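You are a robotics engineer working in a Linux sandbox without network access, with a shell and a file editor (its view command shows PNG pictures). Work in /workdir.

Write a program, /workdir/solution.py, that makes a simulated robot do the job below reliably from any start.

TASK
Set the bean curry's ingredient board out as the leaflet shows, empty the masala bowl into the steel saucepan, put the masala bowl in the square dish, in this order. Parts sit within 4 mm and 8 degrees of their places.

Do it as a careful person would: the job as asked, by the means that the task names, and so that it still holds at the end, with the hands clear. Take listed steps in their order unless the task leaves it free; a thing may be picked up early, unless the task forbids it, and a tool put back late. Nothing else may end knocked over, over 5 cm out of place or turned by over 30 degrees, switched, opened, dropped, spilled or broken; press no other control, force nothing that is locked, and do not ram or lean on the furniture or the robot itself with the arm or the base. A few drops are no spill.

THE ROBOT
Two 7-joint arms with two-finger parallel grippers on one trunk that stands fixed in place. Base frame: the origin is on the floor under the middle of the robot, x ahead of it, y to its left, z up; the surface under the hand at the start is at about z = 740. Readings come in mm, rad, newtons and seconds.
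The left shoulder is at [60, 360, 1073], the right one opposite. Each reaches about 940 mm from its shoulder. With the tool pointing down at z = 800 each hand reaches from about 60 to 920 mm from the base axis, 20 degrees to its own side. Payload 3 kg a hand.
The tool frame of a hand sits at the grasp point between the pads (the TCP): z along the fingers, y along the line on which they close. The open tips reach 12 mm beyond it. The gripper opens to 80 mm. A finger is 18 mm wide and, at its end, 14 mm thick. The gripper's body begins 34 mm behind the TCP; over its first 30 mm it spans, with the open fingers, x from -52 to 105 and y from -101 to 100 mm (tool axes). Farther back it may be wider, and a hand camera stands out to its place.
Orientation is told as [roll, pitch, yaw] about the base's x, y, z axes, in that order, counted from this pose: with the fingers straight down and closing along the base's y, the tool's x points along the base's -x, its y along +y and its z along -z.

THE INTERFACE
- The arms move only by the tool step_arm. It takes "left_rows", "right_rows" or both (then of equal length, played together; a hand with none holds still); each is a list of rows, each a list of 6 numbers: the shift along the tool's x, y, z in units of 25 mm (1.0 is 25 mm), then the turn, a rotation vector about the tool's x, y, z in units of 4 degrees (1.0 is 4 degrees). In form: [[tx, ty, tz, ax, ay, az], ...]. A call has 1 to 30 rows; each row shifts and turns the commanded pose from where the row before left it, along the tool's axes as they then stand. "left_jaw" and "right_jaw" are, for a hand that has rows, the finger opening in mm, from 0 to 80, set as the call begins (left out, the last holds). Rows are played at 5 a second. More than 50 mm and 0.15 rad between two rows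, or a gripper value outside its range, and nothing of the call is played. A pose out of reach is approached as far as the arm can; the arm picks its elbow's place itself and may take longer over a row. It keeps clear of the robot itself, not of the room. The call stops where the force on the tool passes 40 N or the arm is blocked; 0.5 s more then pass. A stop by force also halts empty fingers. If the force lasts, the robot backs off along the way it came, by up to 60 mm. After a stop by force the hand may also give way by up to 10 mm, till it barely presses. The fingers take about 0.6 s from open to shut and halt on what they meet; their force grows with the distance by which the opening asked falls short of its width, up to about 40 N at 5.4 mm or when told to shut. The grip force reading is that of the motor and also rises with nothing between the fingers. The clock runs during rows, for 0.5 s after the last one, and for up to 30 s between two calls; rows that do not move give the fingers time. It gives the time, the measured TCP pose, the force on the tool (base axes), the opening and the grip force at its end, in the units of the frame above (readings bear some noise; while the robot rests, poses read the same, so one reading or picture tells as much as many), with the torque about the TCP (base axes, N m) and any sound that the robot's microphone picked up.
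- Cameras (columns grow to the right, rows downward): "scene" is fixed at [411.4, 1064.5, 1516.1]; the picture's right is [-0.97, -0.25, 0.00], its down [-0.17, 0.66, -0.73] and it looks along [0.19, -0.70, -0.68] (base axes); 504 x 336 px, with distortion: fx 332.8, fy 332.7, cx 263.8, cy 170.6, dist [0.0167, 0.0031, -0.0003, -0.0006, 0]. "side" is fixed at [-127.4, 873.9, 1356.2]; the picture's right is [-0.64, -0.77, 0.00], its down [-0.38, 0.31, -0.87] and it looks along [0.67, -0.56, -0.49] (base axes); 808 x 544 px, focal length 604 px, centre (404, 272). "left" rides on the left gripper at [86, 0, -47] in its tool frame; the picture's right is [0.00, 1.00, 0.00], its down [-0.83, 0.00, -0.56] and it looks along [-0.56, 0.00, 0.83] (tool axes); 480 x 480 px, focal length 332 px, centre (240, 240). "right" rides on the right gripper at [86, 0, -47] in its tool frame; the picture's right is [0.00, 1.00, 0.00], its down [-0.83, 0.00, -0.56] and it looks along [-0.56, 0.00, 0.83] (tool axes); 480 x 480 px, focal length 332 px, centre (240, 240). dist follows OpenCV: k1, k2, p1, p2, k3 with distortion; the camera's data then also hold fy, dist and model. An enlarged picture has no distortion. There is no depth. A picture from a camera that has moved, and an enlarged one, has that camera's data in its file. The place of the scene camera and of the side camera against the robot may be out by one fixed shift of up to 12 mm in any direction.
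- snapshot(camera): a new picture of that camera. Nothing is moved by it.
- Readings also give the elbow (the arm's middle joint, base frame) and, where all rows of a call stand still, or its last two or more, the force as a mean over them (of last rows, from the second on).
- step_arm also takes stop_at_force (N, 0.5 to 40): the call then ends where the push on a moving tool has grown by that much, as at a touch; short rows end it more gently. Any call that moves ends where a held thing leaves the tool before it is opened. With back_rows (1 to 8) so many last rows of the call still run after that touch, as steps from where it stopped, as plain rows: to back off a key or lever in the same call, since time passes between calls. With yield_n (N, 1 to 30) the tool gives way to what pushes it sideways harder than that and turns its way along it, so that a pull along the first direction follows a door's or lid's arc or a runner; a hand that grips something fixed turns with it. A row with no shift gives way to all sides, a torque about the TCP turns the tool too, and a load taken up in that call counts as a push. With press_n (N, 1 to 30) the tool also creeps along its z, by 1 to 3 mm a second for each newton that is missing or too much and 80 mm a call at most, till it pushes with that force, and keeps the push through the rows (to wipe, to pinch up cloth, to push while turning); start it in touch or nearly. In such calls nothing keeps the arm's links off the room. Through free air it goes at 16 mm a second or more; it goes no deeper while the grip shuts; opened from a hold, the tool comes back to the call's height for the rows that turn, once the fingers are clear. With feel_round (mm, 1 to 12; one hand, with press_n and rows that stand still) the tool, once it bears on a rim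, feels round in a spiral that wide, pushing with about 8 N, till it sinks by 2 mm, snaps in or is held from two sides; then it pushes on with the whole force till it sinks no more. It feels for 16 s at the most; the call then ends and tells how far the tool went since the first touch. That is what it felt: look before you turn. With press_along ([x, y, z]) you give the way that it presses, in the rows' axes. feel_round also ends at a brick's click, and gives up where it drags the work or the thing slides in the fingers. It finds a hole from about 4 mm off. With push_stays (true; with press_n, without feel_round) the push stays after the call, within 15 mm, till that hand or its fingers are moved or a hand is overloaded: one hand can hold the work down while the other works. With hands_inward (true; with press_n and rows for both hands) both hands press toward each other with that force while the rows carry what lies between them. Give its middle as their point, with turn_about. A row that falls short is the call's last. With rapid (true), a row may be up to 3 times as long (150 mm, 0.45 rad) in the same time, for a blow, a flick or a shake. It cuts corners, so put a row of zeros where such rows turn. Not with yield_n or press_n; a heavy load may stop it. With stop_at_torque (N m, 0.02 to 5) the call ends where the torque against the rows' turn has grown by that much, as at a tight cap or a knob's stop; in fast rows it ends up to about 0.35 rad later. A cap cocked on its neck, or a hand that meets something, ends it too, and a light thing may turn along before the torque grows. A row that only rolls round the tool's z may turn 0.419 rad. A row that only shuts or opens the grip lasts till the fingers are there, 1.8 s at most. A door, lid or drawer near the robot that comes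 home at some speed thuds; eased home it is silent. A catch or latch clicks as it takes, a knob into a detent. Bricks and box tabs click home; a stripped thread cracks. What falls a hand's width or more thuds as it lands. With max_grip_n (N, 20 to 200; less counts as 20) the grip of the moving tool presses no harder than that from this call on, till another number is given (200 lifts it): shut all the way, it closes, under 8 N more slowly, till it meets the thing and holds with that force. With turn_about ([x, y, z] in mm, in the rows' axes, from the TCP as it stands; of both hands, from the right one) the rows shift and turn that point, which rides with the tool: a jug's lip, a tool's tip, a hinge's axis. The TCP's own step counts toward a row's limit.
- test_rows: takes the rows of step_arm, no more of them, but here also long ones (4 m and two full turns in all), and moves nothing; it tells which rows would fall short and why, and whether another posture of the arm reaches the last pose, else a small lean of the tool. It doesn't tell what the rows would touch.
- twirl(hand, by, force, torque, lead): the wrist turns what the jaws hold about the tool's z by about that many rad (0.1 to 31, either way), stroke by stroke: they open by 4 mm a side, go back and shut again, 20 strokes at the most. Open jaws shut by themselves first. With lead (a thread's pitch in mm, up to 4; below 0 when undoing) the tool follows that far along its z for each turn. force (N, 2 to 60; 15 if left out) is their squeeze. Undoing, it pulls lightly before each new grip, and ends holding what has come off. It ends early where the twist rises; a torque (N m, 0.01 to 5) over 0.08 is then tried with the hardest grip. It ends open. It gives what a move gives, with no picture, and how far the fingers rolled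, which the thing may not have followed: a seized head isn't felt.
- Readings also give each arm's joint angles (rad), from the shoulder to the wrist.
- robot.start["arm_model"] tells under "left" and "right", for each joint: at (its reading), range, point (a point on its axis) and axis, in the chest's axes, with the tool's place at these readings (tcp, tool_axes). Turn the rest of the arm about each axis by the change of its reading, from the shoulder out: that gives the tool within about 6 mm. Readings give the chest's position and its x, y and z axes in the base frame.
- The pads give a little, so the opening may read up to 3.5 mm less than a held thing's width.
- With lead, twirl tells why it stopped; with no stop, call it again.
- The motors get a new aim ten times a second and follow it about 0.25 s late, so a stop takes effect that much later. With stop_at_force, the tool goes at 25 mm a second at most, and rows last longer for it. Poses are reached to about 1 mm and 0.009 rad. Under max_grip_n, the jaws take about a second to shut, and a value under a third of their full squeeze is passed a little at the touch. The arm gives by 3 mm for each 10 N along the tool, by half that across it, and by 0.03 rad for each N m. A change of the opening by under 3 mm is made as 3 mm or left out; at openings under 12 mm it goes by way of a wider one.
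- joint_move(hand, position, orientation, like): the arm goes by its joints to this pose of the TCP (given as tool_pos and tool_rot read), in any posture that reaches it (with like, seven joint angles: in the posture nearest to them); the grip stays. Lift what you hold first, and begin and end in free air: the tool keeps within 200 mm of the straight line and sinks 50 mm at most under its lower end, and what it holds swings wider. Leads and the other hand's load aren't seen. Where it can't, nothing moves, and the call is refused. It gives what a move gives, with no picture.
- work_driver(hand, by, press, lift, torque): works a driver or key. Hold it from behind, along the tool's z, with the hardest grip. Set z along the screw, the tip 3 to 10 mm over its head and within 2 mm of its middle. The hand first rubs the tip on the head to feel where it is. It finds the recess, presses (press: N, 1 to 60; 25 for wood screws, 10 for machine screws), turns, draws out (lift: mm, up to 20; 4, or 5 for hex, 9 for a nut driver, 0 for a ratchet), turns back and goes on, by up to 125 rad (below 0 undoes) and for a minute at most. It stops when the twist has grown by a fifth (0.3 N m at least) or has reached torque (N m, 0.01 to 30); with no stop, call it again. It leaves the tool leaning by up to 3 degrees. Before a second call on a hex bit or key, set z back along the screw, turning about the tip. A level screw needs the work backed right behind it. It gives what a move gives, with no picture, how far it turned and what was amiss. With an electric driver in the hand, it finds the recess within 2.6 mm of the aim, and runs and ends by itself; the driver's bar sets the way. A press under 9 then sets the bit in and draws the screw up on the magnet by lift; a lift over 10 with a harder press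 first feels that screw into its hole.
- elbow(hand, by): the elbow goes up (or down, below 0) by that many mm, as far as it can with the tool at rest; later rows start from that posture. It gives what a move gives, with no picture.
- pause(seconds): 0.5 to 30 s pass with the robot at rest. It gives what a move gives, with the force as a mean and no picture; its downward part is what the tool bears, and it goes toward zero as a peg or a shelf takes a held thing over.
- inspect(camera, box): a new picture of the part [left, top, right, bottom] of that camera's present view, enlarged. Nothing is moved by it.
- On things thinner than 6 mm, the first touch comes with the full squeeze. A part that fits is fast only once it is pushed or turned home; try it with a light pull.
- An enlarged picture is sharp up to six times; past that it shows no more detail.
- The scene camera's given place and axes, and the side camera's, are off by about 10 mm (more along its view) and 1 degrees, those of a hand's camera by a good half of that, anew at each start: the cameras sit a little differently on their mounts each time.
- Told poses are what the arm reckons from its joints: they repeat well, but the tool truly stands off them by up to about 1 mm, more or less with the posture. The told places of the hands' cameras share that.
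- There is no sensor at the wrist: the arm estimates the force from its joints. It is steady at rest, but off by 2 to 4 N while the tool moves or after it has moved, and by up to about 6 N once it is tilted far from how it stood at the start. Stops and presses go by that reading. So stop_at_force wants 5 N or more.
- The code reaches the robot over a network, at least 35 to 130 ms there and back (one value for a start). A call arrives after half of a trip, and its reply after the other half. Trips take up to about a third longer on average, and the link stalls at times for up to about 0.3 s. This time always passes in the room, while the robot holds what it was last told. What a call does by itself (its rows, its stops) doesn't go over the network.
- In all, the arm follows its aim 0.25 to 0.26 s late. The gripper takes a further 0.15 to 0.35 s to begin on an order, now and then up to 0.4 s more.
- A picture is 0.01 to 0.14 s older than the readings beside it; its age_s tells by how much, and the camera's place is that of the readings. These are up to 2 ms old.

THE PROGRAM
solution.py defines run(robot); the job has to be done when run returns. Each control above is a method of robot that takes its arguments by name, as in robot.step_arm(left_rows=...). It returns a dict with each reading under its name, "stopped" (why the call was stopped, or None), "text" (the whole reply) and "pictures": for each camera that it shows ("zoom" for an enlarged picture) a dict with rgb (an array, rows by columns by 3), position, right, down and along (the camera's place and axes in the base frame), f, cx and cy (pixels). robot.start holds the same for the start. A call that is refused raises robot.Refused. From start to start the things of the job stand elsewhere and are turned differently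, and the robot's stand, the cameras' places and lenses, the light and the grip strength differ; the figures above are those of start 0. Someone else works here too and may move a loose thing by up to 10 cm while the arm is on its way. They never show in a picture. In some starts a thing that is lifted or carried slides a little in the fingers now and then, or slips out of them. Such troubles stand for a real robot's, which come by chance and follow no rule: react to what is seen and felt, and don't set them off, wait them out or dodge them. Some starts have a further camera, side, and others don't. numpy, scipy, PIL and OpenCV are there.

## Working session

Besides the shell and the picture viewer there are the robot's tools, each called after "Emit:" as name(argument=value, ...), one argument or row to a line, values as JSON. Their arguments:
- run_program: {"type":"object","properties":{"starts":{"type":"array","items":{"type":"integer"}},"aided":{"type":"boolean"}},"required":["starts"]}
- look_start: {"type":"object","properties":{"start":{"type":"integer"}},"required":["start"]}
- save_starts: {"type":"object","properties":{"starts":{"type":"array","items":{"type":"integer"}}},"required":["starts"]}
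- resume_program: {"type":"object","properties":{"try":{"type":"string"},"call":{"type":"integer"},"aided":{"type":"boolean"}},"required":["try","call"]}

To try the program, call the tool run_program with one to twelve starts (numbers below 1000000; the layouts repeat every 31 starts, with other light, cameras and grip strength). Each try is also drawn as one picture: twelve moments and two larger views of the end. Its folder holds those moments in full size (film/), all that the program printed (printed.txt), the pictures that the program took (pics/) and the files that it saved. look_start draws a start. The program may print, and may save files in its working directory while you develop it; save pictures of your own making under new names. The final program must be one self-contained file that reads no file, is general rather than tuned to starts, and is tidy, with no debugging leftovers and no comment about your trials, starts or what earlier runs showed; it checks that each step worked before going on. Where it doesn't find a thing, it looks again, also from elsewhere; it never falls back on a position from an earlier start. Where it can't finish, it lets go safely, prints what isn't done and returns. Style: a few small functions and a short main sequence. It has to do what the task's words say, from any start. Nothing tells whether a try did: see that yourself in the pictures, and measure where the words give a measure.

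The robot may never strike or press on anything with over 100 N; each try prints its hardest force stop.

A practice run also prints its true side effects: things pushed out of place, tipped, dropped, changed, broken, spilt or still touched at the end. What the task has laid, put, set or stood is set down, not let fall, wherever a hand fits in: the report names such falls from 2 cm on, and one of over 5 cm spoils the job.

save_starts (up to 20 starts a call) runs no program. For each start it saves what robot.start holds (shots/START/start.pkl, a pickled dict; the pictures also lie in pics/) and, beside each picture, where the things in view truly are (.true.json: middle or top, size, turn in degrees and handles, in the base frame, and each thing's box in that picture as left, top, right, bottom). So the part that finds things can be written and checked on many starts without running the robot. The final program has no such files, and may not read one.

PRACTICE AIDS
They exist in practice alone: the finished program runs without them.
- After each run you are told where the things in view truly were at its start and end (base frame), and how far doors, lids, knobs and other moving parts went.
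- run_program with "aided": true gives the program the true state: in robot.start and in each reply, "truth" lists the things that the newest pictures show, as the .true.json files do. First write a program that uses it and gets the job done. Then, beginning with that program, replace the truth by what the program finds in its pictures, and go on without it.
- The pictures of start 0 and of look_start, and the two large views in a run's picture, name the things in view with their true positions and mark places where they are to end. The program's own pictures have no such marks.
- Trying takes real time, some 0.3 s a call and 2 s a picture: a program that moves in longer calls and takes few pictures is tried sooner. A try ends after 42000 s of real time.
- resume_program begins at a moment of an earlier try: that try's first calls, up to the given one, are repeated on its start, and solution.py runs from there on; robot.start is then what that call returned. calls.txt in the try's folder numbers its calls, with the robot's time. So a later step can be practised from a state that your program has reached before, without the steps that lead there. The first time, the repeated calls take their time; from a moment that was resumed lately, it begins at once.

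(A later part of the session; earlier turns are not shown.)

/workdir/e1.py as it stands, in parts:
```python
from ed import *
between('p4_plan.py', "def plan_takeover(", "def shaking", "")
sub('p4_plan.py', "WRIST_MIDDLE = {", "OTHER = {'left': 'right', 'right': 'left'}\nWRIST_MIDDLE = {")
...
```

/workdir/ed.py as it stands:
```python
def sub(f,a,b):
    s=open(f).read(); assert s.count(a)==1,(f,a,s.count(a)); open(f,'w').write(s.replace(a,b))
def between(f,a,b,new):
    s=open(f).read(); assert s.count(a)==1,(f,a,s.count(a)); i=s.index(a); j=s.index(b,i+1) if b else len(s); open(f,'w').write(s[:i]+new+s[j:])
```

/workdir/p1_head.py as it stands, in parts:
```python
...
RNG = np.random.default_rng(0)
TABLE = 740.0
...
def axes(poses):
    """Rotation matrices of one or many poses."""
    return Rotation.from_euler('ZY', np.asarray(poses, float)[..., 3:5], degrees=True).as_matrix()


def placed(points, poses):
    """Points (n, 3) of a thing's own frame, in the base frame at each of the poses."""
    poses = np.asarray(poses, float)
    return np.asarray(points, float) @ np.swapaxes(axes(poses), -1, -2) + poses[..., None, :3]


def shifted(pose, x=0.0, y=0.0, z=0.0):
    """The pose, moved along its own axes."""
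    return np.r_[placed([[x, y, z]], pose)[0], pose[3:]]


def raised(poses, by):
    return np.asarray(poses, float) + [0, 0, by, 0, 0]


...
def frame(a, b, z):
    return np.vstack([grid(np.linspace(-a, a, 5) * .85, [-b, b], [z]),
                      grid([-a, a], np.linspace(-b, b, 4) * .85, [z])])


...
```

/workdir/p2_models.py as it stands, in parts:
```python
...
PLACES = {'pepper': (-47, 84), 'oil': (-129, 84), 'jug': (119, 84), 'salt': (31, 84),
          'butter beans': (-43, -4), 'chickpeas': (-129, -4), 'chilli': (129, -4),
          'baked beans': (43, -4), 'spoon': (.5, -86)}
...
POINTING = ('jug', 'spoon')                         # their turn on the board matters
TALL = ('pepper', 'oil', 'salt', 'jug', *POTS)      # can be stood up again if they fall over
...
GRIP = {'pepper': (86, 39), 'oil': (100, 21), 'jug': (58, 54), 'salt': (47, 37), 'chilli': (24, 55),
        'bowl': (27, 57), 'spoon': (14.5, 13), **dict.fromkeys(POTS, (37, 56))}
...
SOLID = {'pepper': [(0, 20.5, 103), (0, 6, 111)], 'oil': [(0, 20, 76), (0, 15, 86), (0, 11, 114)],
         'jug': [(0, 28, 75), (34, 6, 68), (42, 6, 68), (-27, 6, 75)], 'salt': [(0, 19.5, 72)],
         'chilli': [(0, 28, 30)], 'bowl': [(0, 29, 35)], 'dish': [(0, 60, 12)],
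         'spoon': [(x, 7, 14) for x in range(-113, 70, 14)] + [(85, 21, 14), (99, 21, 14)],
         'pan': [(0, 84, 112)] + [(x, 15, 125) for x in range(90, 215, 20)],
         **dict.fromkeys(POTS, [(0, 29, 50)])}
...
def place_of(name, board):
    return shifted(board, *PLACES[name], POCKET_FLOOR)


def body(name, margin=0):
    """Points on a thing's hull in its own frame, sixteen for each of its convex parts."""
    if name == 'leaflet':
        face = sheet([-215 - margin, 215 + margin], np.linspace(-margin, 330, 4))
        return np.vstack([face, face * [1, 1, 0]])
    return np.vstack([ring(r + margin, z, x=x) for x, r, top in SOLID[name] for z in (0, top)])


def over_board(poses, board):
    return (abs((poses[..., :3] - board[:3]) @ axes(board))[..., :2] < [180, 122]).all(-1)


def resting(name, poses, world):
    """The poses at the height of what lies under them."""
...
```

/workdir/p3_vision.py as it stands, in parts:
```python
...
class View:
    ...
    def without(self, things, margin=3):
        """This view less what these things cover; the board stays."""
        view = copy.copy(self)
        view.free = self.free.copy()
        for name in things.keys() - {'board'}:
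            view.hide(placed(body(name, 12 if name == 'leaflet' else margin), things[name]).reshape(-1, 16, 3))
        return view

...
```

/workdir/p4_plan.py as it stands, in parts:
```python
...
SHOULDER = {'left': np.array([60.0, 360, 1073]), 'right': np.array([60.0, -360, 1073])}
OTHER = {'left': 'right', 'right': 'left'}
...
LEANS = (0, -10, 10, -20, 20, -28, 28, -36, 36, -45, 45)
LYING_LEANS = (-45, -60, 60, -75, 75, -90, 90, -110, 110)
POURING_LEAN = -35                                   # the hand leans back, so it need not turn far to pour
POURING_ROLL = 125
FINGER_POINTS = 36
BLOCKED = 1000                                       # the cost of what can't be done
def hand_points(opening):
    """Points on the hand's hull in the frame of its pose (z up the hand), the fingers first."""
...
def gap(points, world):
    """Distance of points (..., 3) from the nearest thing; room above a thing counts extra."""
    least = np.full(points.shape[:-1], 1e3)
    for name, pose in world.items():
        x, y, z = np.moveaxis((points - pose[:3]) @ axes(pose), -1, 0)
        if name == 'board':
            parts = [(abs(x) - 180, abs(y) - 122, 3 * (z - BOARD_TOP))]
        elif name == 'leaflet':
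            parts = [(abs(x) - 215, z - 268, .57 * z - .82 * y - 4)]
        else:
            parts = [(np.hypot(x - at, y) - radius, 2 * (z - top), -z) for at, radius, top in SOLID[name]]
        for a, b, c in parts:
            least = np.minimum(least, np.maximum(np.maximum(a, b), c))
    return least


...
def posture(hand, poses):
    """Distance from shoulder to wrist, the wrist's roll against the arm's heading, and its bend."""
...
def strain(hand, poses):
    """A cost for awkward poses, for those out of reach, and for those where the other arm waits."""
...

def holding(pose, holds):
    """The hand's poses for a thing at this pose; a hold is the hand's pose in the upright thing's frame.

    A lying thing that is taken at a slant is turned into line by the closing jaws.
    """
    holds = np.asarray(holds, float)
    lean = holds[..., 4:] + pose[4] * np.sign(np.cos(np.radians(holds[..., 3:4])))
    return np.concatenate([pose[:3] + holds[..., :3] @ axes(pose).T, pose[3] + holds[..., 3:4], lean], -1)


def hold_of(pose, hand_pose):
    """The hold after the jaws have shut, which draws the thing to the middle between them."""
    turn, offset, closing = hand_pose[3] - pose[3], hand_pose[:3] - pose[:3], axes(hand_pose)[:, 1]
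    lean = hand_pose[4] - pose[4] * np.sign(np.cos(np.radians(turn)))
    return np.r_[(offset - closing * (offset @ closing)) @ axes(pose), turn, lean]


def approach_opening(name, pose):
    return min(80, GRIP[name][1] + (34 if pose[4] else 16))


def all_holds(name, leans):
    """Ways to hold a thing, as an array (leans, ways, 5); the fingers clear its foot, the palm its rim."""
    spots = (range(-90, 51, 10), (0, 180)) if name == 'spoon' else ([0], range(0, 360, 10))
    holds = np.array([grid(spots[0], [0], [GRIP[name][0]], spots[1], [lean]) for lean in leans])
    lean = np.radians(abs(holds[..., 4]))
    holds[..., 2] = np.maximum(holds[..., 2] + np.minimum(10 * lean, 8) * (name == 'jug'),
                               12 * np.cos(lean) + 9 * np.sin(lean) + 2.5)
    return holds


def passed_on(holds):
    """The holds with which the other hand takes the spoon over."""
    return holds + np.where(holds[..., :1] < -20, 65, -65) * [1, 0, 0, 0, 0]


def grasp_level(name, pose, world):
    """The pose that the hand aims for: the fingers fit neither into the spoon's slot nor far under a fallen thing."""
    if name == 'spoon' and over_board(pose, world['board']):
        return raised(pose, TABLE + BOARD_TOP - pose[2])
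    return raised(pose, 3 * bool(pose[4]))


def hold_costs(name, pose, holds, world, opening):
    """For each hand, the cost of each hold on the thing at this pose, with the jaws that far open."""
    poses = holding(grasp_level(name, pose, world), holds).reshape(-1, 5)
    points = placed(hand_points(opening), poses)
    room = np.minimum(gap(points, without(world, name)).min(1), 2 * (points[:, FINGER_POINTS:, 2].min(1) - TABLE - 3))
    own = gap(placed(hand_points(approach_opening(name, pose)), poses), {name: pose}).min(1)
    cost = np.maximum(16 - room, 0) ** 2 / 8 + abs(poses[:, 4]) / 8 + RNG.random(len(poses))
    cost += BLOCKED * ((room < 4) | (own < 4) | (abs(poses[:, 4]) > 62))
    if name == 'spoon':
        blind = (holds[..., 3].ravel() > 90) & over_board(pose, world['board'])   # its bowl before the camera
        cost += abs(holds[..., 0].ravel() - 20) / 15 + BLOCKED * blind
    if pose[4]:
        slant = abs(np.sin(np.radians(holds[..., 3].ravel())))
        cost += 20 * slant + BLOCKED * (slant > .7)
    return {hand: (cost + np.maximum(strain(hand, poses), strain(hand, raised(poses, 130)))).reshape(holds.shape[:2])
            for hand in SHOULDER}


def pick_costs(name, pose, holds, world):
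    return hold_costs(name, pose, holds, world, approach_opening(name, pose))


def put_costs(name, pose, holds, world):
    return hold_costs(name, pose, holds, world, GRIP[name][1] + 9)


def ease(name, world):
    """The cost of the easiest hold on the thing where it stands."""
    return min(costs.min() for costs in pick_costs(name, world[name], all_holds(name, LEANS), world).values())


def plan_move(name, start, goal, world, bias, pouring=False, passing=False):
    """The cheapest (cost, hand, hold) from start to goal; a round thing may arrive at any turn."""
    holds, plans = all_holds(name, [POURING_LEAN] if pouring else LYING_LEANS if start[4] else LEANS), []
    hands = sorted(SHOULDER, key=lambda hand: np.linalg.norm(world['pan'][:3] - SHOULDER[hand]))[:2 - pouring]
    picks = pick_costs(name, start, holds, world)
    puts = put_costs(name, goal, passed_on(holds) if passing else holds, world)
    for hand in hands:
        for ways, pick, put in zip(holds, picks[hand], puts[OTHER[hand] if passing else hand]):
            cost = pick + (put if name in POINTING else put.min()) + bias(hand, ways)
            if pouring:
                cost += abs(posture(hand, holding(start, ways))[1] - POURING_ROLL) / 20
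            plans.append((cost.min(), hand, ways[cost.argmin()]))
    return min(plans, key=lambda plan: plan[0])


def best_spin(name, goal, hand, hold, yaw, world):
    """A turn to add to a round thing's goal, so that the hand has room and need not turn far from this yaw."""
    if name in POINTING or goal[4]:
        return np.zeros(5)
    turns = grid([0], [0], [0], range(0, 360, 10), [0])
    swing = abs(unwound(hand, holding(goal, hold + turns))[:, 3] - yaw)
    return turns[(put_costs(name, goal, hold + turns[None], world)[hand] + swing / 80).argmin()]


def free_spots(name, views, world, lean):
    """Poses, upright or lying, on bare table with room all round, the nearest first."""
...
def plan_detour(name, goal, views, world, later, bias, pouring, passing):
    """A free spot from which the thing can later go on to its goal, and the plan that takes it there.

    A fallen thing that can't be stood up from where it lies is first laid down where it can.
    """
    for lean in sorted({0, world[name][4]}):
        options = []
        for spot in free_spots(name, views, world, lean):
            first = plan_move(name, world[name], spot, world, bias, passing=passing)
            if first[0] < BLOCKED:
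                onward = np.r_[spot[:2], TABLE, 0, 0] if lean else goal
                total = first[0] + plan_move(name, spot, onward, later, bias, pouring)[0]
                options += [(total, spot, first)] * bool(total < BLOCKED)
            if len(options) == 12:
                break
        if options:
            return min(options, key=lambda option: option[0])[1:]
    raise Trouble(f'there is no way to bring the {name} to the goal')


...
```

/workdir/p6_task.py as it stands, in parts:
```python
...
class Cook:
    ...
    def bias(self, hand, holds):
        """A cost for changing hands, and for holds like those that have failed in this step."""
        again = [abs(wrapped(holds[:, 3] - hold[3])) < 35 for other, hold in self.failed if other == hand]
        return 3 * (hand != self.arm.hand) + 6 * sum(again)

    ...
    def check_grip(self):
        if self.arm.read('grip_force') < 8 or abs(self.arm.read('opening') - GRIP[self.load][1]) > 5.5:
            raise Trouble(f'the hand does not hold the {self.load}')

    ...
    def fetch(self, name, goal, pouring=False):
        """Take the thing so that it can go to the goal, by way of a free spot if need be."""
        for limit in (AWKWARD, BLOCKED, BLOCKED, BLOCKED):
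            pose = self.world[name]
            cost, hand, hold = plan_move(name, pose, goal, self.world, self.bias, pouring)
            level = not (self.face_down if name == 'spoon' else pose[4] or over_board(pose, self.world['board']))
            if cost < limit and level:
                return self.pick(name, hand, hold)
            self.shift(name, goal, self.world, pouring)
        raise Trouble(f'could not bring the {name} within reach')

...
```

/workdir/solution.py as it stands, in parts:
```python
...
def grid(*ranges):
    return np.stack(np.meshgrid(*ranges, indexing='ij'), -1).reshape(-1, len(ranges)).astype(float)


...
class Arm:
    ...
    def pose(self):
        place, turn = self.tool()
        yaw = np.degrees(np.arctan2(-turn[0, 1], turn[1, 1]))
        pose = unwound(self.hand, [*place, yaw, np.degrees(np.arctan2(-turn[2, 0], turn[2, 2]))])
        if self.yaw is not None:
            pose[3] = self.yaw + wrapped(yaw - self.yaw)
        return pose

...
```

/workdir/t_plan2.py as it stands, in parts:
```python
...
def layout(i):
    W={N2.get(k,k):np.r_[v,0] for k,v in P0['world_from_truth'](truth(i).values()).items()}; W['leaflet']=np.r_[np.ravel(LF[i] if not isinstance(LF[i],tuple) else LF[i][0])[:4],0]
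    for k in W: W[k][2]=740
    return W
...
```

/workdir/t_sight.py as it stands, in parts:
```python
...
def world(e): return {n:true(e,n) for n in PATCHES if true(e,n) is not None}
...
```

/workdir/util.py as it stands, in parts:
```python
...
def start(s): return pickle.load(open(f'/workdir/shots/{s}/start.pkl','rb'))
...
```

View /workdir/v/a.png

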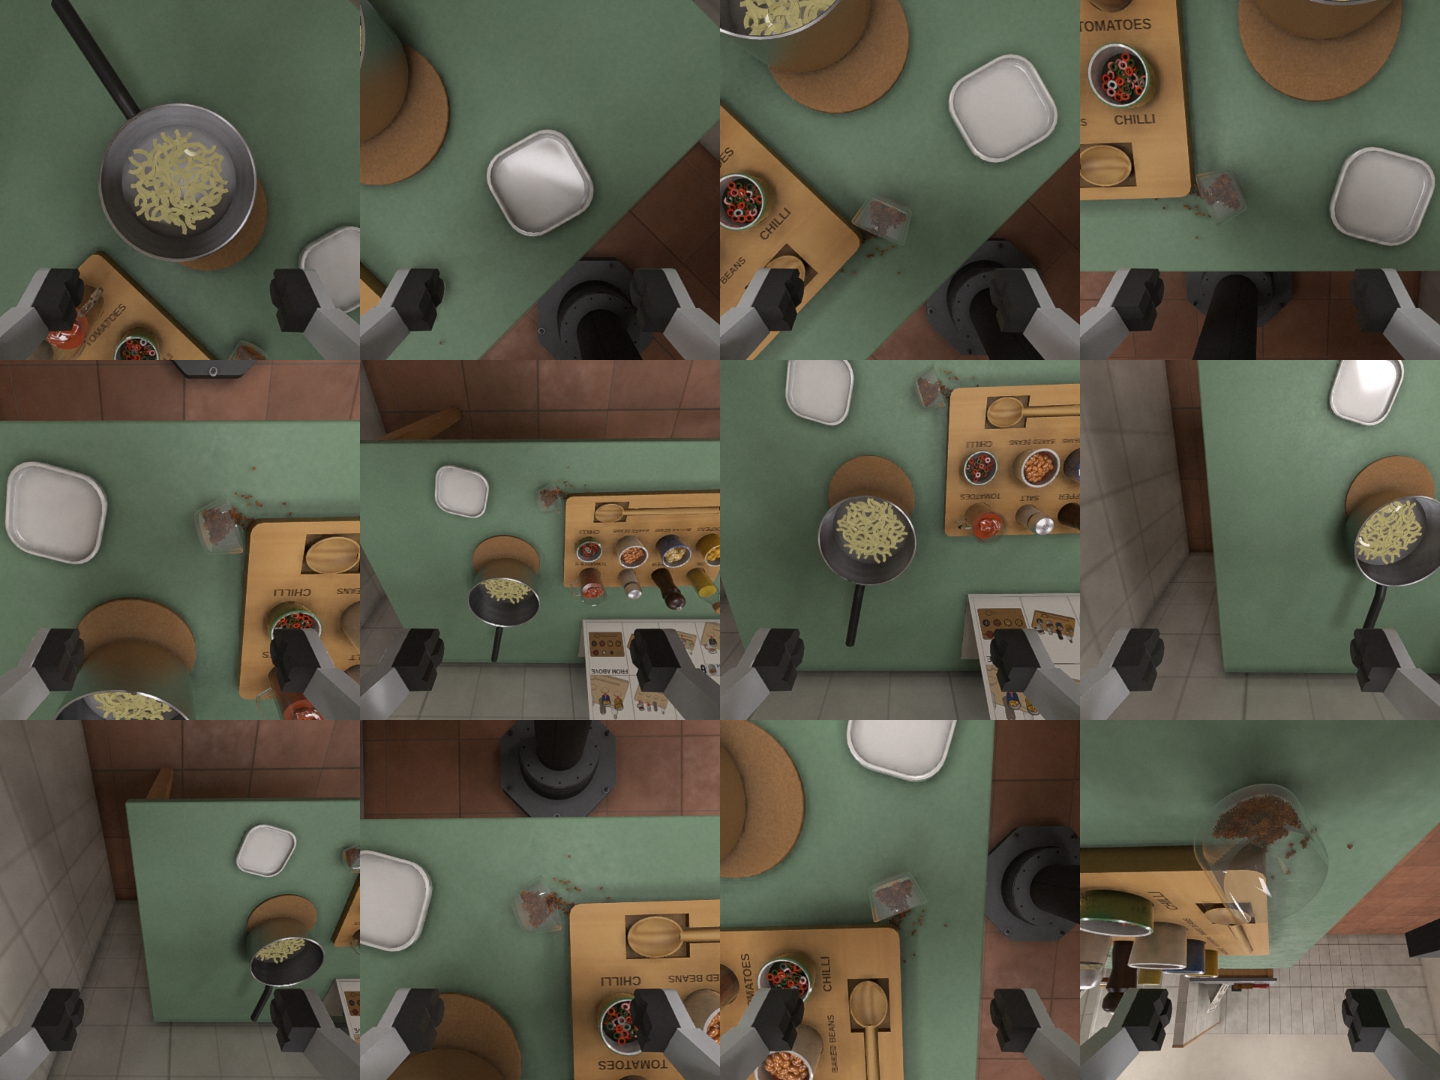

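```bash
cd /workdir && cat dev.py x_topple.py t_plan3.py; sed -n 1,200p fake.py | cut -c1-220
```

```text
from util import *
for _f in ('p1_head','p2_models','p3_vision','p4_plan','p5_arm','p6_task'): exec(open(f'/workdir/{_f}.py').read())
np.set_printoptions(suppress=True,precision=2,linewidth=170)
OLD={'butter beans':'butter','baked beans':'baked'}
def view(e): return View(e['pic'],e['open'],e['fix'])
def true(e,n):
    p=e['W'].get(OLD.get(n,n))
    if p is None: return None
    p=np.r_[p,0]
    if n=='jug': p=shifted(p,-2.2)
    if e['tag'].split()[0] not in('lift','hover'): p[2]=740 if p[2]<745 else 751
    return p
def entries(n,*tags):
    for e in data(OLD.get(n,n),*tags):
        p=true(e,n); t=e['tag'].split()[0]
        if p is None or (e['tilt'][OLD.get(n,n)] or 0)>(10 if n=='pan' else 4): continue
        if t in('at','shut','lift','hover') and np.linalg.norm(np.array(e['r'][e['cam']+'_tool_pos'])-p[:3])>125: continue
        if t in('shut','lift','hover') and e['r'][e['cam']+'_grip_force']<5: continue
        if t in ('look','pre','after') and not (abs(proj(e['pic'],p[:3])-240)<170).all(): continue
        yield e
import glob
def log(start):
    d=sorted(glob.glob(f'/workdir/runs/*_start{start}'))[-1] if isinstance(start,int) else f'/workdir/runs/{start}'
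    L=pickle.load(open(d+'/log.pkl','rb'))
    for e in L: e['pic']['rgb']=cv2.imdecode(e['pic']['rgb'],1)
    return L
START0=pickle.load(open('/workdir/shots/0/start.pkl','rb'))
def ljoints(e):
    a=Arm(type('R',(),dict(start=START0)),e['hand']); a.reply={e['hand']+'_joint angles':e['q']}; return a.joints()
def lview(e,fix=None): return View(e['pic'],e['open'],ljoints(e),np.r_[e['fix'] if fix is None else fix,np.zeros(5)][:11],e['green'])
def draw(e,items=(),k=1,fix=None):
    v=lview(e,fix); im=cv2.resize(e['pic']['rgb'],None,fx=k,fy=k,interpolation=cv2.INTER_CUBIC)
    for n,p,c in items:
        E=EDGES['board'] if n=='board' else outline(n,np.array(p,float),v)
        for u in (v.trace(E,np.array(p,float))[0] if len(E) else ()): cv2.circle(im,tuple(np.int32((u+.5)*k)),1,c,-1)
    return im
def survey_views(L):
    fix={e['hand']:e['fix'] for e in L}
    return [lview(e,fix[e['hand']]) for e in L[:8]]

# ---- practice only: tip things over to exercise the recovery
TRIES = 3
_so = Cook.set_out; DONE = set(); XR = np.random.default_rng(5)
def so(self, name):
    if name in TALL and name not in DONE:
        DONE.add(name)
        self.locate(name); self.fetch(name, place_of(name, self.world['board']))
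        p = self.arm.pose(); tilt = (-50 if p[4] > 0 else 50) if abs(p[4]) > 5 else XR.choice([-40, 50])
        try: self.arm.move(within_reach(self.arm.hand, line(p, p + [0, 0, 10, 0, tilt])))
        except Trouble: pass
        self.arm.set_jaw(80); self.load = None; self.arm.rise(70); self.arm.rest(2)
        note('TIPPED', name)
    return _so(self, name)
Cook.set_out = so
_pe = Cook.persist
def pe(self, step, *a):
    if step.__name__ in ('empty_bowl', 'put_bowl_in_dish') or a == ('spoon',) or a == ('chilli',): return True
    if not _pe(self, step, *a): note('GAVE UP', a)
    return True
Cook.persist = pe
Cook.survey = (lambda f: lambda self, missed=None: None if missed else f(self))(Cook.survey)
from t_plan2 import *
import sys
rng=np.random.default_rng(1); t=time.time(); res={}
for i in range(31):
    W=layout(i)
    for n in PLACES:
        goal=place_of(n,W['board'])
        if n in TALL:
            for _ in range(50):
                a=rng.uniform(0,360); p=W[n]+np.r_[rng.normal(0,25,2),0,0,0]; p[3:]=a,90; p=resting(n,p,W)
                if gap(placed(body(n),p),without(W,n)).min()>2: break
            V={**W,n:p}; H=all_holds(n,LYING_LEANS); c=pick_costs(n,p,H,V); c=np.minimum(*c.values()).min(1); c2=np.minimum(*pick_costs(n,p,H,{'board':W['board']}).values()).min(1)
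            r='up' if c[:3].min()<BLOCKED else 'two' if c.min()<BLOCKED else 'hemmed' if c2.min()<BLOCKED else 'reach'
            res.setdefault(n,{}); res[n][r]=res[n].get(r,0)+1
        W[n]=goal
for n in res: print(n,res[n])
print(time.time()-t)
# kinematic stand-in: python3 fake.py LAYOUT [event...]  events: topple:NAME  move:NAME  board
import sys
from t_plan2 import layout
from util import *
G={}
for _f in ('p1_head','p2_models','p3_vision','p4_plan','p5_arm','p6_task'): exec(compile(open(f'/workdir/{_f}.py').read(),_f,'exec'),G)
globals().update({k:v for k,v in G.items() if not k.startswith('__')})
np.set_printoptions(suppress=True,precision=1,linewidth=170)
class Fake:
    class Refused(Exception): pass
    def __init__(s,i,ev):
        s.T=layout(i); s.ev=set(ev); s.P={'left':np.array([375.,375,1149]),'right':np.array([484.,-34,1185])}; s.R={h:np.eye(3) for h in s.P}; s.jaw={h:80. for h in s.P}; s.held={h:None for h in s.P}; s.t=0; s.n=0; s.pic
        s.start=s.reply(); s.rgb=np.full((48,48,3),(90,140,100),np.uint8).repeat(10,0).repeat(10,1)
    def reply(s,stopped=None):
        r=dict(time=s.t,stopped=stopped,text='')
        for h in s.P:
            r[h+'_tool_pos']=s.P[h].tolist(); r[h+'_tool_rot']=Rotation.from_matrix(s.R[h]).as_euler('xyz').tolist()
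            r[h+'_opening']=GRIP[s.held[h][0]][1] if s.held[h] else s.jaw[h]; r[h+'_grip_force']=30 if s.held[h] else 0; r[h+'_force']=[0,0,0]; r[h+'_joint angles']=[0]*7
        return r
    def upd(s,h):
        n,p,R=s.held[h]; M=s.R[h]@R; up=M[:,2]
        if up[2]>.9: s.T[n]=np.r_[s.P[h]+s.R[h]@p,np.degrees(np.arctan2(M[1,0],M[0,0])),0]
        else: s.T[n]=np.r_[s.P[h]+s.R[h]@p,np.degrees(np.arctan2(up[1],up[0])),np.degrees(np.arccos(up[2]))]
    def step_arm(s,stop_at_force=None,press_n=None,**k):
        h='left' if 'left_rows' in k else 'right'; rows=np.array(k[h+'_rows']); s.n+=1; s.t+=.5
        assert 1<=len(rows)<=30 and np.isfinite(rows).all() and np.linalg.norm(rows[:,:3],axis=1).max()<=2 and np.linalg.norm(rows[:,3:],axis=1).max()*4<=8.59,rows
        if h+'_jaw' in k:
            s.jaw[h]=j=k[h+'_jaw']
            if s.held[h] and j>GRIP[s.held[h][0]][1]:
                n=s.held[h][0]; s.held[h]=None; z=s.T[n][2]; s.T[n]=resting(n,s.T[n],s.T)
                if abs(z-s.T[n][2])>8: print('  DROP',n,z-s.T[n][2])
            for n in GRIP:
                if not s.held[h] and j<GRIP[n][1] and gap(s.P[h][None]-[0,0,8*(n=='spoon')],{n:s.T[n]})[0]<3:
                    s.held[h]=(n,s.R[h].T@(s.T[n][:3]-s.P[h]),s.R[h].T@axes(s.T[n]))
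        for r in rows:
            s.t+=.2; s.P[h]=s.P[h]+s.R[h]@(r[:3]*25*TOOL); s.R[h]=s.R[h]@Rotation.from_rotvec(r[3:]*4*TOOL,degrees=True).as_matrix()
            R=s.R[h]; pose=np.r_[s.P[h],np.degrees(np.arctan2(-R[0,1],R[1,1])),np.degrees(np.arctan2(-R[2,0],R[2,2]))]
            sp=posture(h,pose[None])[0]
            if sp[0]>717 or sp[0]<245: print('  REACH',h,pose,sp)
            o=s.reply()[h+'_opening']; pts=placed(hand_points(o),pose); own=s.held[h][0] if s.held[h] else None
            for n in s.T:
                if n!=own: s.minroom=min(s.minroom,(round(gap(pts,{n:s.T[n]}).min(),1),n,round(s.t)))
            if s.held[h]:
                s.upd(h); n=own; floor=resting(n,s.T[n],s.T)[2]
                if 'topple:'+n in s.ev and s.T[n][2]>floor+20:
                    s.ev.remove('topple:'+n); s.held[h]=None; s.T[n]=resting(n,s.T[n]+[10,5,0,np.random.default_rng(s.n).uniform(0,360),90],s.T); print('  toppled',s.T[n]); continue
                if 'board' in s.ev and over_board(s.T[n],s.T['board']): s.ev.remove('board'); s.T['board']=s.T['board']+[-30,40,0,5,0]
                if s.T[n][2]<floor-.5 and r[:3].any():
                    if not stop_at_force: print('  RAM',n,s.T[n],floor)
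                    s.P[h][2]+=floor-s.T[n][2]; s.upd(h); return s.reply('force')
        return s.reply()
    def test_rows(s,**k): return dict(text='every row is in reach')
    def pause(s,seconds): s.t+=seconds; return s.reply()
    def snapshot(s,camera,name=None):
        s.pics+=1; A=s.R[camera]@CAMERA_AXES
        return {'pictures':{name or camera:dict(rgb=s.rgb,f=332,cx=240,cy=240,position=s.P[camera]+s.R[camera]@CAMERA,right=A[:,0],down=A[:,1],along=A[:,2])}}
    def inspect(s,camera,box): return s.snapshot(camera,'zoom')
def go(i,ev):
    F=Fake(i,ev); T=F.T; lk=G['likeness']
    def sight(name,view,world):
        if 'move:'+name in F.ev and F.jaw['left']+F.jaw['right']<160: F.ev.remove('move:'+name); T[name]=T[name]+[-60,50,0,0,0]
        return T[name].copy() if (abs(view.project(T[name][:3]+[0,0,20])-240)<240).all() else None
    G.update(sight=sight,sight_glass=sight,table_top=lambda v:None,find=lambda n,v,w,a,lying=False:(T[n].copy(),.8),find_large=lambda n,v,p:T[n].copy(),jug_turn=lambda v,p:(T['jug'].copy(),.5),
        fit_board=lambda v,p,w,c,m=0:(T['board'].copy(),np.zeros(6),.9*(np.linalg.norm((T['board']-p)[:2])<(w or [7])[0])),
        likeness=lambda pa,v,p:(p[:,0]>T['board'][0]-130)&(p[:,1]<T['board'][1]+480)&(p[:,1]>T['board'][1]-560))
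    G['masala_share']=lambda v,h:0
    G['run'](F); print(i,'t',round(F.t),'calls',F.n,'pics',F.pics,'minroom',F.minroom)
if __name__=='__main__':
    for i in sys.argv[1].split(','): go(int(i),sys.argv[2:])
```

```bash
cd /workdir && cat t_plan2.py | head -20 | cut -c1-250; cat util.py | cut -c1-200; cat runs/031_start189/pics/238_left.json | tr -d ' \n' | cut -c1-600; echo; ls runs/031_start189/pics | grep png | tr '\n' ' '; python3 t_plan3.py
```

```text
from dev import *
import time
N2={'butter':'butter beans','baked':'baked beans'}
P0={}; exec(open('plan0.py').read(),P0); LF=pickle.load(open('leaflets.pkl','rb'))
def layout(i):
    W={N2.get(k,k):np.r_[v,0] for k,v in P0['world_from_truth'](truth(i).values()).items()}; W['leaflet']=np.r_[np.ravel(LF[i] if not isinstance(LF[i],tuple) else LF[i][0])[:4],0]
    for k in W: W[k][2]=740
    return W
if __name__=='__main__':
  t=time.time()
  for i in range(31):
    W=layout(i); out=[]; h='left'
    for n in [*PLACES,'bowl']:
        if n not in W: out.append(n+' missing'); continue
        goal=place_of(n,W['board']) if n!='bowl' else np.r_[W['dish'][:2],744,0,0]
        c,h,hold=plan_move(n,W[n],goal,W,lambda k,w:3*(k!=h),n=='bowl')
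        if c>24: out.append(f'{n} {h[0]} {c:.0f}')
        W0=W[n]; W[n]=goal
    hull=np.vstack([hand_points(57),(body('bowl')-hold[:3])@axes(np.r_[0,0,0,hold[3:]])]); sw=plan_pour(h,hull,without(W,'bowl'))[0]
    print(i,out,np.round(posture(h,holding(W0,hold)[None])).ravel(),'pour z',sw[0,2],'turn',round(sw[0,3]-np.degrees(np.arctan2(*(W['pan'][:2]-SHOULDER[h][:2])[::-1]))),'room',gap(placed(hull,sw),without(W,'bowl')).min().round(),'span',posture(h,sw)[
import pickle,cv2,numpy as np,json
def load(run,name='log.pkl'):
    import glob
    d=glob.glob(f'/workdir/runs/{int(run):03d}_*')[0]
    return pickle.load(open(d+'/'+name,'rb'))
def sheet(ims,cols,name,size=None):
    ims=[cv2.resize(i,size,interpolation=cv2.INTER_AREA) if size else i for i in ims]
    while len(ims)%cols: ims.append(ims[0]*0)
    cv2.imwrite('/workdir/v/'+name+'.png',np.vstack([np.hstack(ims[i:i+cols]) for i in range(0,len(ims),cols)])[:,:,::-1])
def proj(pic,P):
    d=np.atleast_2d(P)-pic['position']; z=d@pic['along']
    return np.c_[pic['cx']+pic['f']*(d@pic['right'])/z,pic['cy']+pic['f']*(d@pic['down'])/z]
def rect(pic,c,yaw,z,w,h,s):
    X,Y=np.meshgrid(np.arange(-w,w,s),np.arange(h,-h,-s))
    a=np.radians(yaw)
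    P=np.c_[c[0]+X.ravel()*np.cos(a)-Y.ravel()*np.sin(a),c[1]+X.ravel()*np.sin(a)+Y.ravel()*np.cos(a),X.ravel()*0+z]
    u=proj(pic,P).reshape(*X.shape,2).astype(np.float32)-0.5
    return cv2.remap(pic['rgb'],u[...,0],u[...,1],cv2.INTER_LINEAR)
def truth(s):
    seen={}
    for c in ['scene','side','left','right']:
        try:
            for a in json.load(open(f'/workdir/shots/{s}/pics/000_{c}.true.json'))['things']: seen[a['name']]=a
        except FileNotFoundError: pass
    return seen
def start(s): return pickle.load(open(f'/workdir/shots/{s}/start.pkl','rb'))
def data(name,*tags):
    with open(f'/workdir/data/{name}.pkl','rb') as f:
        while True:
            try: e=pickle.load(f)
            except EOFError: return
            if not tags or e['tag'].split()[0] in tags: yield e
tile=sheet
{"position":[771.9,37.7,1009.7],"right":[0.4978,-0.8672,0.0063],"down":[-0.8672,-0.4978,0.0037],"along":[-0.0001,-0.0073,-1.0],"f":332.5,"cx":240.0,"cy":240.0,"age_s":0.042}

000_left.png 000_right.png 000_scene.png 000_side.png 007_left.png 012_left.png 017_left.png 022_left.png 029_right.png 034_right.png 039_right.png 044_right.png 049_right.png 054_right.png 058_right.png 063_right.png 068_right.png 072_right.png 083_left.png 088_left.png 092_left.png 097_left.png 102_left.png 106_left.png 111_left.png 116_left.png 128_left.png 132_left.png 142_left.png 146_left.png 155_left.png 159_left.png 164_left.png 173_left.png 177_left.png 186_left.png 190_left.png 191_zoom.png 196_left.png 209_left.png 214_left.png 220_left.png 226_left.png 232_left.png 238_left.png pepper {'two': 10, 'up': 17, 'hemmed': 3, 'reach': 1}
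oil {'two': 15, 'up': 7, 'reach': 4, 'hemmed': 5}
jug {'up': 9, 'reach': 10, 'hemmed': 12}
salt {'up': 16, 'hemmed': 4, 'two': 9, 'reach': 2}
butter beans {'up': 27, 'reach': 2, 'two': 2}
chickpeas {'up': 22, 'two': 6, 'reach': 2, 'hemmed': 1}
baked beans {'up': 20, 'reach': 5, 'two': 4, 'hemmed': 2}
15.579560279846191
```

```bash
cd /workdir && for f in runs/0{1,2,3}*/printed.txt; do r=$(echo $f | cut -d/ -f2); case $r in 010*|018*|020*|021*|022*|024*|027*|028*|029*|030*) continue;; esac; a=$(grep -E "does not hold|left the tool" $f | sed -E 's/Trouble: //; s/the hand does not hold the /hold:/; s/the (left|right) arm did not get there \(stopped in row ([0-9]+).*/row\2/' | tr '\n' ' '); [ -n "$a" ] && echo "$r $a $(tail -1 $f | cut -c1-40)"; done; ls -d runs/0{1,2,3}* | grep -vE "runs/0(10|18|20|21|22|24|27|28|29|30)" | wc -l
```

```text
013_start90 row3  Not done: set out the jug, set out the s
017_start107 row4  Not done: set out the baked beans, set o
023_start124 hold:baked beans  Done.
023_start125 hold:spoon hold:spoon  Done.
023_start129 hold:baked beans  Done.
023_start135 hold:spoon hold:spoon  Done.
025_start136 hold:butter beans  Done.
025_start138 hold:oil  Done.
025_start140 hold:jug  Done.
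025_start141 hold:spoon row5  Done.
025_start145 hold:oil hold:bowl  Done.
026_start152 row4  Done.
026_start155 hold:spoon  Not done: set out the spoon, empty the m
031_start188 row4  Done.
031_start189 hold:pepper row4  Not done: set out the jug, set out the s
031_start196 hold:jug row4  Not done: empty the masala bowl, put the
91
```

```bash
cd /workdir
cat > t_plan4.py <<'E'
from t_plan2 import *
import sys
def cases(names, per=3, seed=1):
    rng=np.random.default_rng(seed)
    for i in range(31):
        W=layout(i)
        for n in [*PLACES,'bowl']:
            goal=place_of(n,W['board']) if n!='bowl' else W['pan']
            if n in names:
                u=(goal-W[n])[:2]; u/=np.linalg.norm(u)
                for k in range(per):
                    for _ in range(80):
                        p=W[n]+np.r_[u*rng.uniform(0,40)+rng.normal(0,35,2),0,0,0]; p[3:]=rng.uniform(0,360),90; p=shifted(p,z=-SOLID[n][0][2]/2); p=resting(n,p,W)
                        if gap(placed(body(n),p),without(W,n)).min()>-1 and p[0]>W['board'][0]-190: break
                    yield i,n,{**W,n:p}
            if n!='bowl': W[n]=goal
if __name__=='__main__':
    t=time.time(); res={}
    for i,n,V in cases([*TALL,'chilli','bowl']):
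        p=V[n]; H=all_holds(n,LYING_LEANS); c=np.minimum(*pick_costs(n,p,H,V).values()).min(1)
        r='up' if c[np.abs(LYING_LEANS)<=60].min()<BLOCKED else 'two' if c.min()<BLOCKED else None
        if r is None:
            r='reach' if np.minimum(*pick_costs(n,p,H,{'board':V['board']+[2000,0,0,0,0]}).values()).min()>BLOCKED else next((o for o in ('board','leaflet') if np.minimum(*pick_costs(n,p,H,{**V,o:V[o]+[2000,0,0,0,0]}).values()).min()<BLOCKED),'hemmed')
        res.setdefault(n,{}); res[n][r]=res[n].get(r,0)+1
    for n in res: print(n,sorted(res[n].items()))
    print(time.time()-t)
E
python3 t_plan4.py
```

```text
pepper [('board', 3), ('hemmed', 6), ('reach', 3), ('two', 32), ('up', 49)]
oil [('board', 8), ('hemmed', 11), ('leaflet', 3), ('reach', 4), ('two', 42), ('up', 25)]
jug [('board', 6), ('hemmed', 25), ('leaflet', 2), ('reach', 30), ('two', 3), ('up', 27)]
salt [('hemmed', 10), ('leaflet', 2), ('reach', 3), ('two', 20), ('up', 58)]
butter beans [('hemmed', 5), ('reach', 1), ('two', 23), ('up', 64)]
chickpeas [('hemmed', 2), ('reach', 3), ('two', 16), ('up', 72)]
chilli [('two', 8), ('up', 85)]
baked beans [('hemmed', 1), ('leaflet', 1), ('reach', 7), ('two', 10), ('up', 74)]
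bowl [('hemmed', 11), ('reach', 1), ('two', 15), ('up', 66)]
64.78964757919312
```

```bash
cd /workdir && cp p4_plan.py p4_v31.py && cp p6_task.py p6_v31.py && cp p3_vision.py p3_v31.py && cp p2_models.py p2_v31.py && cp solution.py sol_v31.txt && python3 - <<'E'
from ed import *
sub('p4_plan.py', "LYING_LEANS = (-45, -60, 60, -75, 75, -90, 90, -110, 110)", "LYING_LEANS = (-30, -45, -60, 60, -75, 75, -90, 90, -105, 105, -120, 120, 135, 150)")
sub('p4_plan.py', "for at, radius, top in SOLID[name]]\n", "for at, radius, top in SOLID[name]\n                     if not (at and pose[4])]\n")
sub('p4_plan.py', "    holds = np.array([grid(spots[0], [0], [GRIP[name][0]], spots[1], [lean]) for lean in leans])\n",
"    holds = np.array([grid(spots[0], [0], [GRIP[name][0]], spots[1], [lean]) for lean in leans])\n")
sub('p4_plan.py', "                               12 * np.cos(lean) + 9 * np.sin(lean) + 2.5)\n", "                               12 * np.cos(lean) + 9 * np.sin(lean) + 2.5)\n    holds[lean > np.pi / 2, 2] = 15                  # a fallen thing is also taken by its foot\n")
E
python3 t_plan4.py
```

```text
pepper [('board', 2), ('hemmed', 3), ('reach', 2), ('two', 37), ('up', 49)]
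oil [('board', 4), ('hemmed', 11), ('two', 53), ('up', 25)]
jug [('board', 7), ('hemmed', 7), ('leaflet', 1), ('reach', 2), ('two', 49), ('up', 27)]
salt [('hemmed', 7), ('leaflet', 2), ('two', 26), ('up', 58)]
butter beans [('hemmed', 2), ('two', 26), ('up', 65)]
chickpeas [('hemmed', 1), ('reach', 1), ('two', 19), ('up', 72)]
chilli [('two', 7), ('up', 86)]
baked beans [('hemmed', 1), ('leaflet', 1), ('reach', 1), ('two', 16), ('up', 74)]
bowl [('board', 1), ('two', 26), ('up', 66)]
86.77142834663391
```

```bash
cd /workdir && python3 - <<'E'
from ed import *
between('p4_plan.py', "def all_holds(", "def passed_on", '''def all_holds(name, pose, pouring=False):
    """Ways to hold a thing, as an array (kinds, ways, 5); the fingers clear its foot, the palm its rim."""
    leans = LYING_LEANS if pose[4] else [POURING_LEAN] if pouring else LEANS
    heights = np.linspace(GRIP[name][0], 15, 3 if pose[4] else 1)
    spots, turns = (range(-90, 51, 10), (0, 180)) if name == 'spoon' else ([0], range(0, 360, 10))
    holds = np.array([grid(spots, [0], [z], turns, [lean]) for lean in leans for z in heights])
    lean = np.radians(abs(holds[..., 4]))
    holds[..., 2] = np.maximum(holds[..., 2] + np.minimum(10 * lean, 8) * (name == 'jug'),
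                               12 * np.cos(lean) + 9 * np.sin(lean) + 2.5)
    return holds


''')
sub('p4_plan.py', "    return min(costs.min() for costs in pick_costs(name, world[name], all_holds(name, LEANS), world).values())",
"    return np.min([*pick_costs(name, world[name], all_holds(name, world[name]), world).values()])")
sub('p4_plan.py', "all_holds(name, [POURING_LEAN] if pouring else LYING_LEANS if start[4] else LEANS), []", "all_holds(name, start, pouring), []")
E
sed -i 's/H=all_holds(n,LYING_LEANS)/H=all_holds(n,p)/; s/c\[np.abs(LYING_LEANS)<=60\]/c[np.abs(H[:,0,4])<=60]/' t_plan4.py; python3 t_plan4.py
```

```text
pepper [('board', 2), ('hemmed', 1), ('reach', 2), ('two', 39), ('up', 49)]
oil [('board', 1), ('hemmed', 5), ('two', 37), ('up', 50)]
jug [('board', 7), ('hemmed', 5), ('leaflet', 1), ('reach', 3), ('two', 44), ('up', 33)]
salt [('hemmed', 5), ('leaflet', 2), ('two', 17), ('up', 69)]
butter beans [('hemmed', 1), ('two', 27), ('up', 65)]
chickpeas [('reach', 1), ('two', 20), ('up', 72)]
chilli [('two', 6), ('up', 87)]
baked beans [('hemmed', 1), ('leaflet', 1), ('reach', 1), ('two', 16), ('up', 74)]
bowl [('two', 10), ('up', 83)]
212.81024765968323
```

```bash
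cd /workdir && python3 - <<'E'
from ed import *
between('p4_plan.py', "def hold_costs(", "def pick_costs", '''def hold_costs(name, pose, holds, world, opening):
    """For each hand, the cost of each hold on the thing at this pose, with the jaws that far open."""
    poses = holding(grasp_level(name, pose, world), holds).reshape(-1, 5)
    slant = abs(np.sin(np.radians(holds[..., 3].ravel()))) * bool(pose[4])
    cost = abs(poses[:, 4]) / 8 + 20 * slant + RNG.random(len(poses))
    cost += BLOCKED * ((abs(poses[:, 4]) > 62) | (slant > .7))
    if name == 'spoon':
        blind = (holds[..., 3].ravel() > 90) & over_board(pose, world['board'])   # its bowl before the camera
        cost += abs(holds[..., 0].ravel() - 20) / 15 + BLOCKED * blind
    tried = poses[cost < BLOCKED]
    points = placed(hand_points(opening), tried)
    room = np.minimum(gap(points, without(world, name)).min(1), 2 * (points[:, FINGER_POINTS:, 2].min(1) - TABLE - 3))
    own = gap(placed(hand_points(approach_opening(name, pose)), tried), {name: pose}).min(1)
    cost[cost < BLOCKED] += np.maximum(16 - room, 0) ** 2 / 8 + BLOCKED * ((room < 4) | (own < 4))
    return {hand: (cost + np.maximum(strain(hand, poses), strain(hand, raised(poses, 130)))).reshape(holds.shape[:2])
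            for hand in SHOULDER}


''')
between('p4_plan.py', "def holding(", "def approach_opening", '''def holding(pose, holds):
    """The hand's poses for a thing at this pose; a hold is the hand's pose in the upright thing's frame."""
    holds = np.asarray(holds, float)
    lean = holds[..., 4:] + pose[4] * np.sign(np.cos(np.radians(holds[..., 3:4])))
    return np.concatenate([pose[:3] + holds[..., :3] @ axes(pose).T, pose[3] + holds[..., 3:4], lean], -1)


def in_line(holds):
    """A lying thing that is taken at a slant is turned into line by the closing jaws."""
    return holds + (np.round(holds / 180) * 180 - holds) * [0, 0, 0, 1, 0]


def hold_of(pose, hand_pose):
    """The hold after the jaws have shut, which draws the thing to the middle between them."""
    turn, offset, closing = hand_pose[3] - pose[3], hand_pose[:3] - pose[:3], axes(hand_pose)[:, 1]
    lean = hand_pose[4] - pose[4] * np.sign(np.cos(np.radians(turn)))
    hold = np.r_[(offset - closing * (offset @ closing)) @ axes(pose), turn, lean]
    return in_line(hold) if pose[4] else hold


''')
sub('p4_plan.py', "passed_on(holds) if passing else holds, world)", "passed_on(holds) if passing else in_line(holds) if goal[4] else holds, world)")
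E
cat > t_plan5.py <<'E'
from t_plan4 import *
import t_plan2, dev
def geo_spots(name, views, world, lean):
    B=world['board']
    dev.likeness=lambda pa,v,p:(p[:,0]>B[0]-190)&(p[:,1]<B[1]+500)&(p[:,1]>B[1]-560)&(p[:,0]<B[0]+480)
    return _fs(name,views,world,lean)
_fs=dev.free_spots; dev.free_spots=geo_spots
res={}; T={}
for i,n,V in cases(sys.argv[1].split(','),per=1,seed=int(sys.argv[2])):
    goal=place_of(n,V['board']) if n!='bowl' else np.r_[V['dish'][:2],744,0,0]; t=time.time(); k=0; r=None
    if ease(n,V)>BLOCKED: r='nohold'
    while r is None and V[n][4]:
        try: spot,pl=plan_detour(n,goal,None,V,V,lambda h,w:0,n=='bowl',False); V={**V,n:spot}; k+=1
        except Trouble: r=f'stuck{k}'
        if k>3: r='loop'
    r=r or f'ok{k}'; res.setdefault(n,{}); res[n][r]=res[n].get(r,0)+1; T.setdefault(n,[]).append(time.time()-t)
    if r[:2] in('st','lo'): print(i,n,r,V[n],round(T[n][-1]),flush=True)
for n in res: print(n,sorted(res[n].items()),np.round([np.median(T[n]),max(T[n])]))
E
(timeout 570 python3 t_plan5.py jug,oil 1 > o1.txt 2>&1 &) ; timeout 570 python3 t_plan5.py pepper,salt,chickpeas,bowl 1 > o2.txt 2>&1; cat o1.txt o2.txt
```

```text
(no output)
```

```bash
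cd /workdir && pkill -f t_plan5; sed -i "s/if r\[:2\] in('st','lo'): print/if r[:2] in('st','lo') or len(sys.argv)>3: print/" t_plan5.py && OMP_NUM_THREADS=1 OPENBLAS_NUM_THREADS=1 timeout 200 python3 t_plan5.py jug 1 v
```

```text
0 jug ok2 [760.  60. 740.  -4.   0.] 39
1 jug ok1 [ 800. -140.  740.   92.    0.] 4
2 jug ok2 [800. 300. 740. -91.   0.] 48
3 jug ok1 [760. 140. 740. -90.   0.] 4
4 jug nohold [755.78  11.53 768.    94.43  90.  ] 0
5 jug ok2 [480.  20. 740. -89.   0.] 27
6 jug ok2 [800. 100. 740. -90.   0.] 42
7 jug ok1 [ 560. -340.  740.   88.    0.] 13
8 jug nohold [ 896.6  -127.39  768.     68.98   90.  ] 0
```

```bash
cd /workdir && python3 - <<'E'
from ed import *
between('p4_plan.py', "def plan_move(", "def best_spin", '''def plan_moves(name, start, goals, world, bias, pouring=False, passing=False):
    """For each goal, the cheapest (cost, hand, hold) that takes the thing there; a round one may arrive at any turn."""
    hands = sorted(SHOULDER, key=lambda hand: np.linalg.norm(world['pan'][:3] - SHOULDER[hand]))[:2 - pouring]
    holds = all_holds(name, start, pouring)
    picks = pick_costs(name, start, holds, world)
    least = np.min([*picks.values()], (0, 2))
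    kinds = least <= max(least.min(), BLOCKED)
    for goal in goals:
        arriving = passed_on(holds) if passing else in_line(holds) if goal[4] else holds
        puts, plans = put_costs(name, goal, arriving[kinds], world), []
        for hand in hands:
            for ways, pick, put in zip(holds[kinds], picks[hand][kinds], puts[OTHER[hand] if passing else hand]):
                cost = pick + (put if name in POINTING else put.min()) + bias(hand, ways)
                if pouring:
                    cost += abs(posture(hand, holding(start, ways))[1] - POURING_ROLL) / 20
                plans.append((cost.min(), hand, ways[cost.argmin()]))
        yield min(plans, key=lambda plan: plan[0])


''')
sub('p4_plan.py', '''        options = []
        for spot in free_spots(name, views, world, lean):
            first = plan_move(name, world[name], spot, world, bias, passing=passing)
            if first[0] < BLOCKED:
                onward = np.r_[spot[:2], TABLE, 0, 0] if lean else goal
                total = first[0] + plan_move(name, spot, onward, later, bias, pouring)[0]
''', '''        spots, options = free_spots(name, views, world, lean), []
        for spot, first in zip(spots, plan_moves(name, world[name], spots, world, bias, passing=passing)):
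            if first[0] < BLOCKED:
                onward = np.r_[spot[:2], TABLE, 0, 0] if lean else goal
                total = first[0] + next(plan_moves(name, spot, [onward], later, bias, pouring and not lean))[0]
''')
sub('p6_task.py', "plan_move(name, pose, goal, self.world, self.bias, pouring)", "next(plan_moves(name, pose, [goal], self.world, self.bias, pouring))")
E
OMP_NUM_THREADS=1 OPENBLAS_NUM_THREADS=1 timeout 100 python3 -m cProfile -o prof.out t_plan5.py jug 1 v; sed -i 's/^    r=r or f/    if i>=int(__import__("os").environ.get("N",99)): break\n    r=r or f/' t_plan5.py; N=3 python3 -m cProfile -s tottime t_plan5.py jug 1 | head -20 | cut -c1-150
```

```text
0 jug ok2 [760. 100. 740.  -4.   0.] 5
1 jug ok1 [ 800. -140.  740.  362.    0.] 2
2 jug ok2 [800. 300. 740. -91.   0.] 8
3 jug ok1 [760. 140. 740. -90.   0.] 2
4 jug nohold [755.78  11.53 768.    94.43  90.  ] 0
5 jug ok2 [480.  20. 740. -89.   0.] 5
6 jug ok2 [800.  60. 740.   0.   0.] 5
7 jug ok1 [ 560. -380.  740.   88.    0.] 3
8 jug nohold [ 896.6  -127.39  768.     68.98   90.  ] 0
9 jug ok2 [440. -20. 740. 181.   0.] 5
10 jug nohold [824.93  21.57 768.    98.66  90.  ] 0
11 jug ok2 [ 600. -260.  740.  -92.    0.] 9
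12 jug ok1 [ 680. -460.  740.   85.    0.] 2
13 jug ok1 [720. -60. 740.  -5.   0.] 2
14 jug ok1 [ 640. -220.  740.  -91.    0.] 2
15 jug ok2 [480. 460. 740. -90.   0.] 8
16 jug ok2 [ 480. -180.  740.  181.    0.] 5
17 jug ok2 [720. 380. 740. -92.   0.] 7
18 jug ok1 [720. -60. 740. -92.   0.] 3
19 jug ok2 [680. 220. 740.   3.   0.] 6
20 jug ok1 [760. -60. 740.  95.   0.] 3
21 jug ok2 [ 800. -220.  740.   90.    0.] 7
22 jug ok1 [ 760. -220.  740.  -86.    0.] 2
23 jug ok1 [800. -60. 740.   7.   0.] 2
24 jug ok1 [800.  20. 740.  -2.   0.] 2
25 jug nohold [747.42 -65.01 768.   102.17  90.  ] 0
jug [('ok1', 1), ('ok2', 2)] [5. 8.]
         2021714 function calls (2005475 primitive calls) in 18.840 seconds

   Ordered by: internal time

   ncalls  tottime  percall  cumtime  percall filename:lineno(function)
     1570   14.281    0.009   14.674    0.009 <string>:26(gap)
    19733    1.920    0.000    2.000    0.000 <string>:28(axes)
     4764    0.492    0.000    1.463    0.000 <string>:33(placed)
      779    0.205    0.000   17.608    0.023 <string>:165(hold_costs)
    32802    0.192    0.000    0.192    0.000 {method 'reduce' of 'numpy.ufunc' objects}
     3116    0.163    0.000    1.204    0.000 <string>:52(posture)
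     3116    0.077    0.000    2.188    0.001 <string>:64(strain)
     5121    0.076    0.000    0.104    0.000 _index_tricks_impl.py:344(__getitem__)
    41324    0.075    0.000    0.075    0.000 {built-in method numpy.asanyarray}
    28356    0.065    0.000    0.096    0.000 numeric.py:1420(normalize_axis_tuple)
     6625    0.056    0.000    0.081    0.000 function_base.py:26(linspace)
      775    0.052    0.000   17.627    0.023 <string>:196(plan_moves)
     4909    0.052    0.000    0.209    0.000 <string>:60(ring)
    12677    0.048    0.000    0.074    0.000 _stride_tricks_impl.py:340(_broadcast_to)
```

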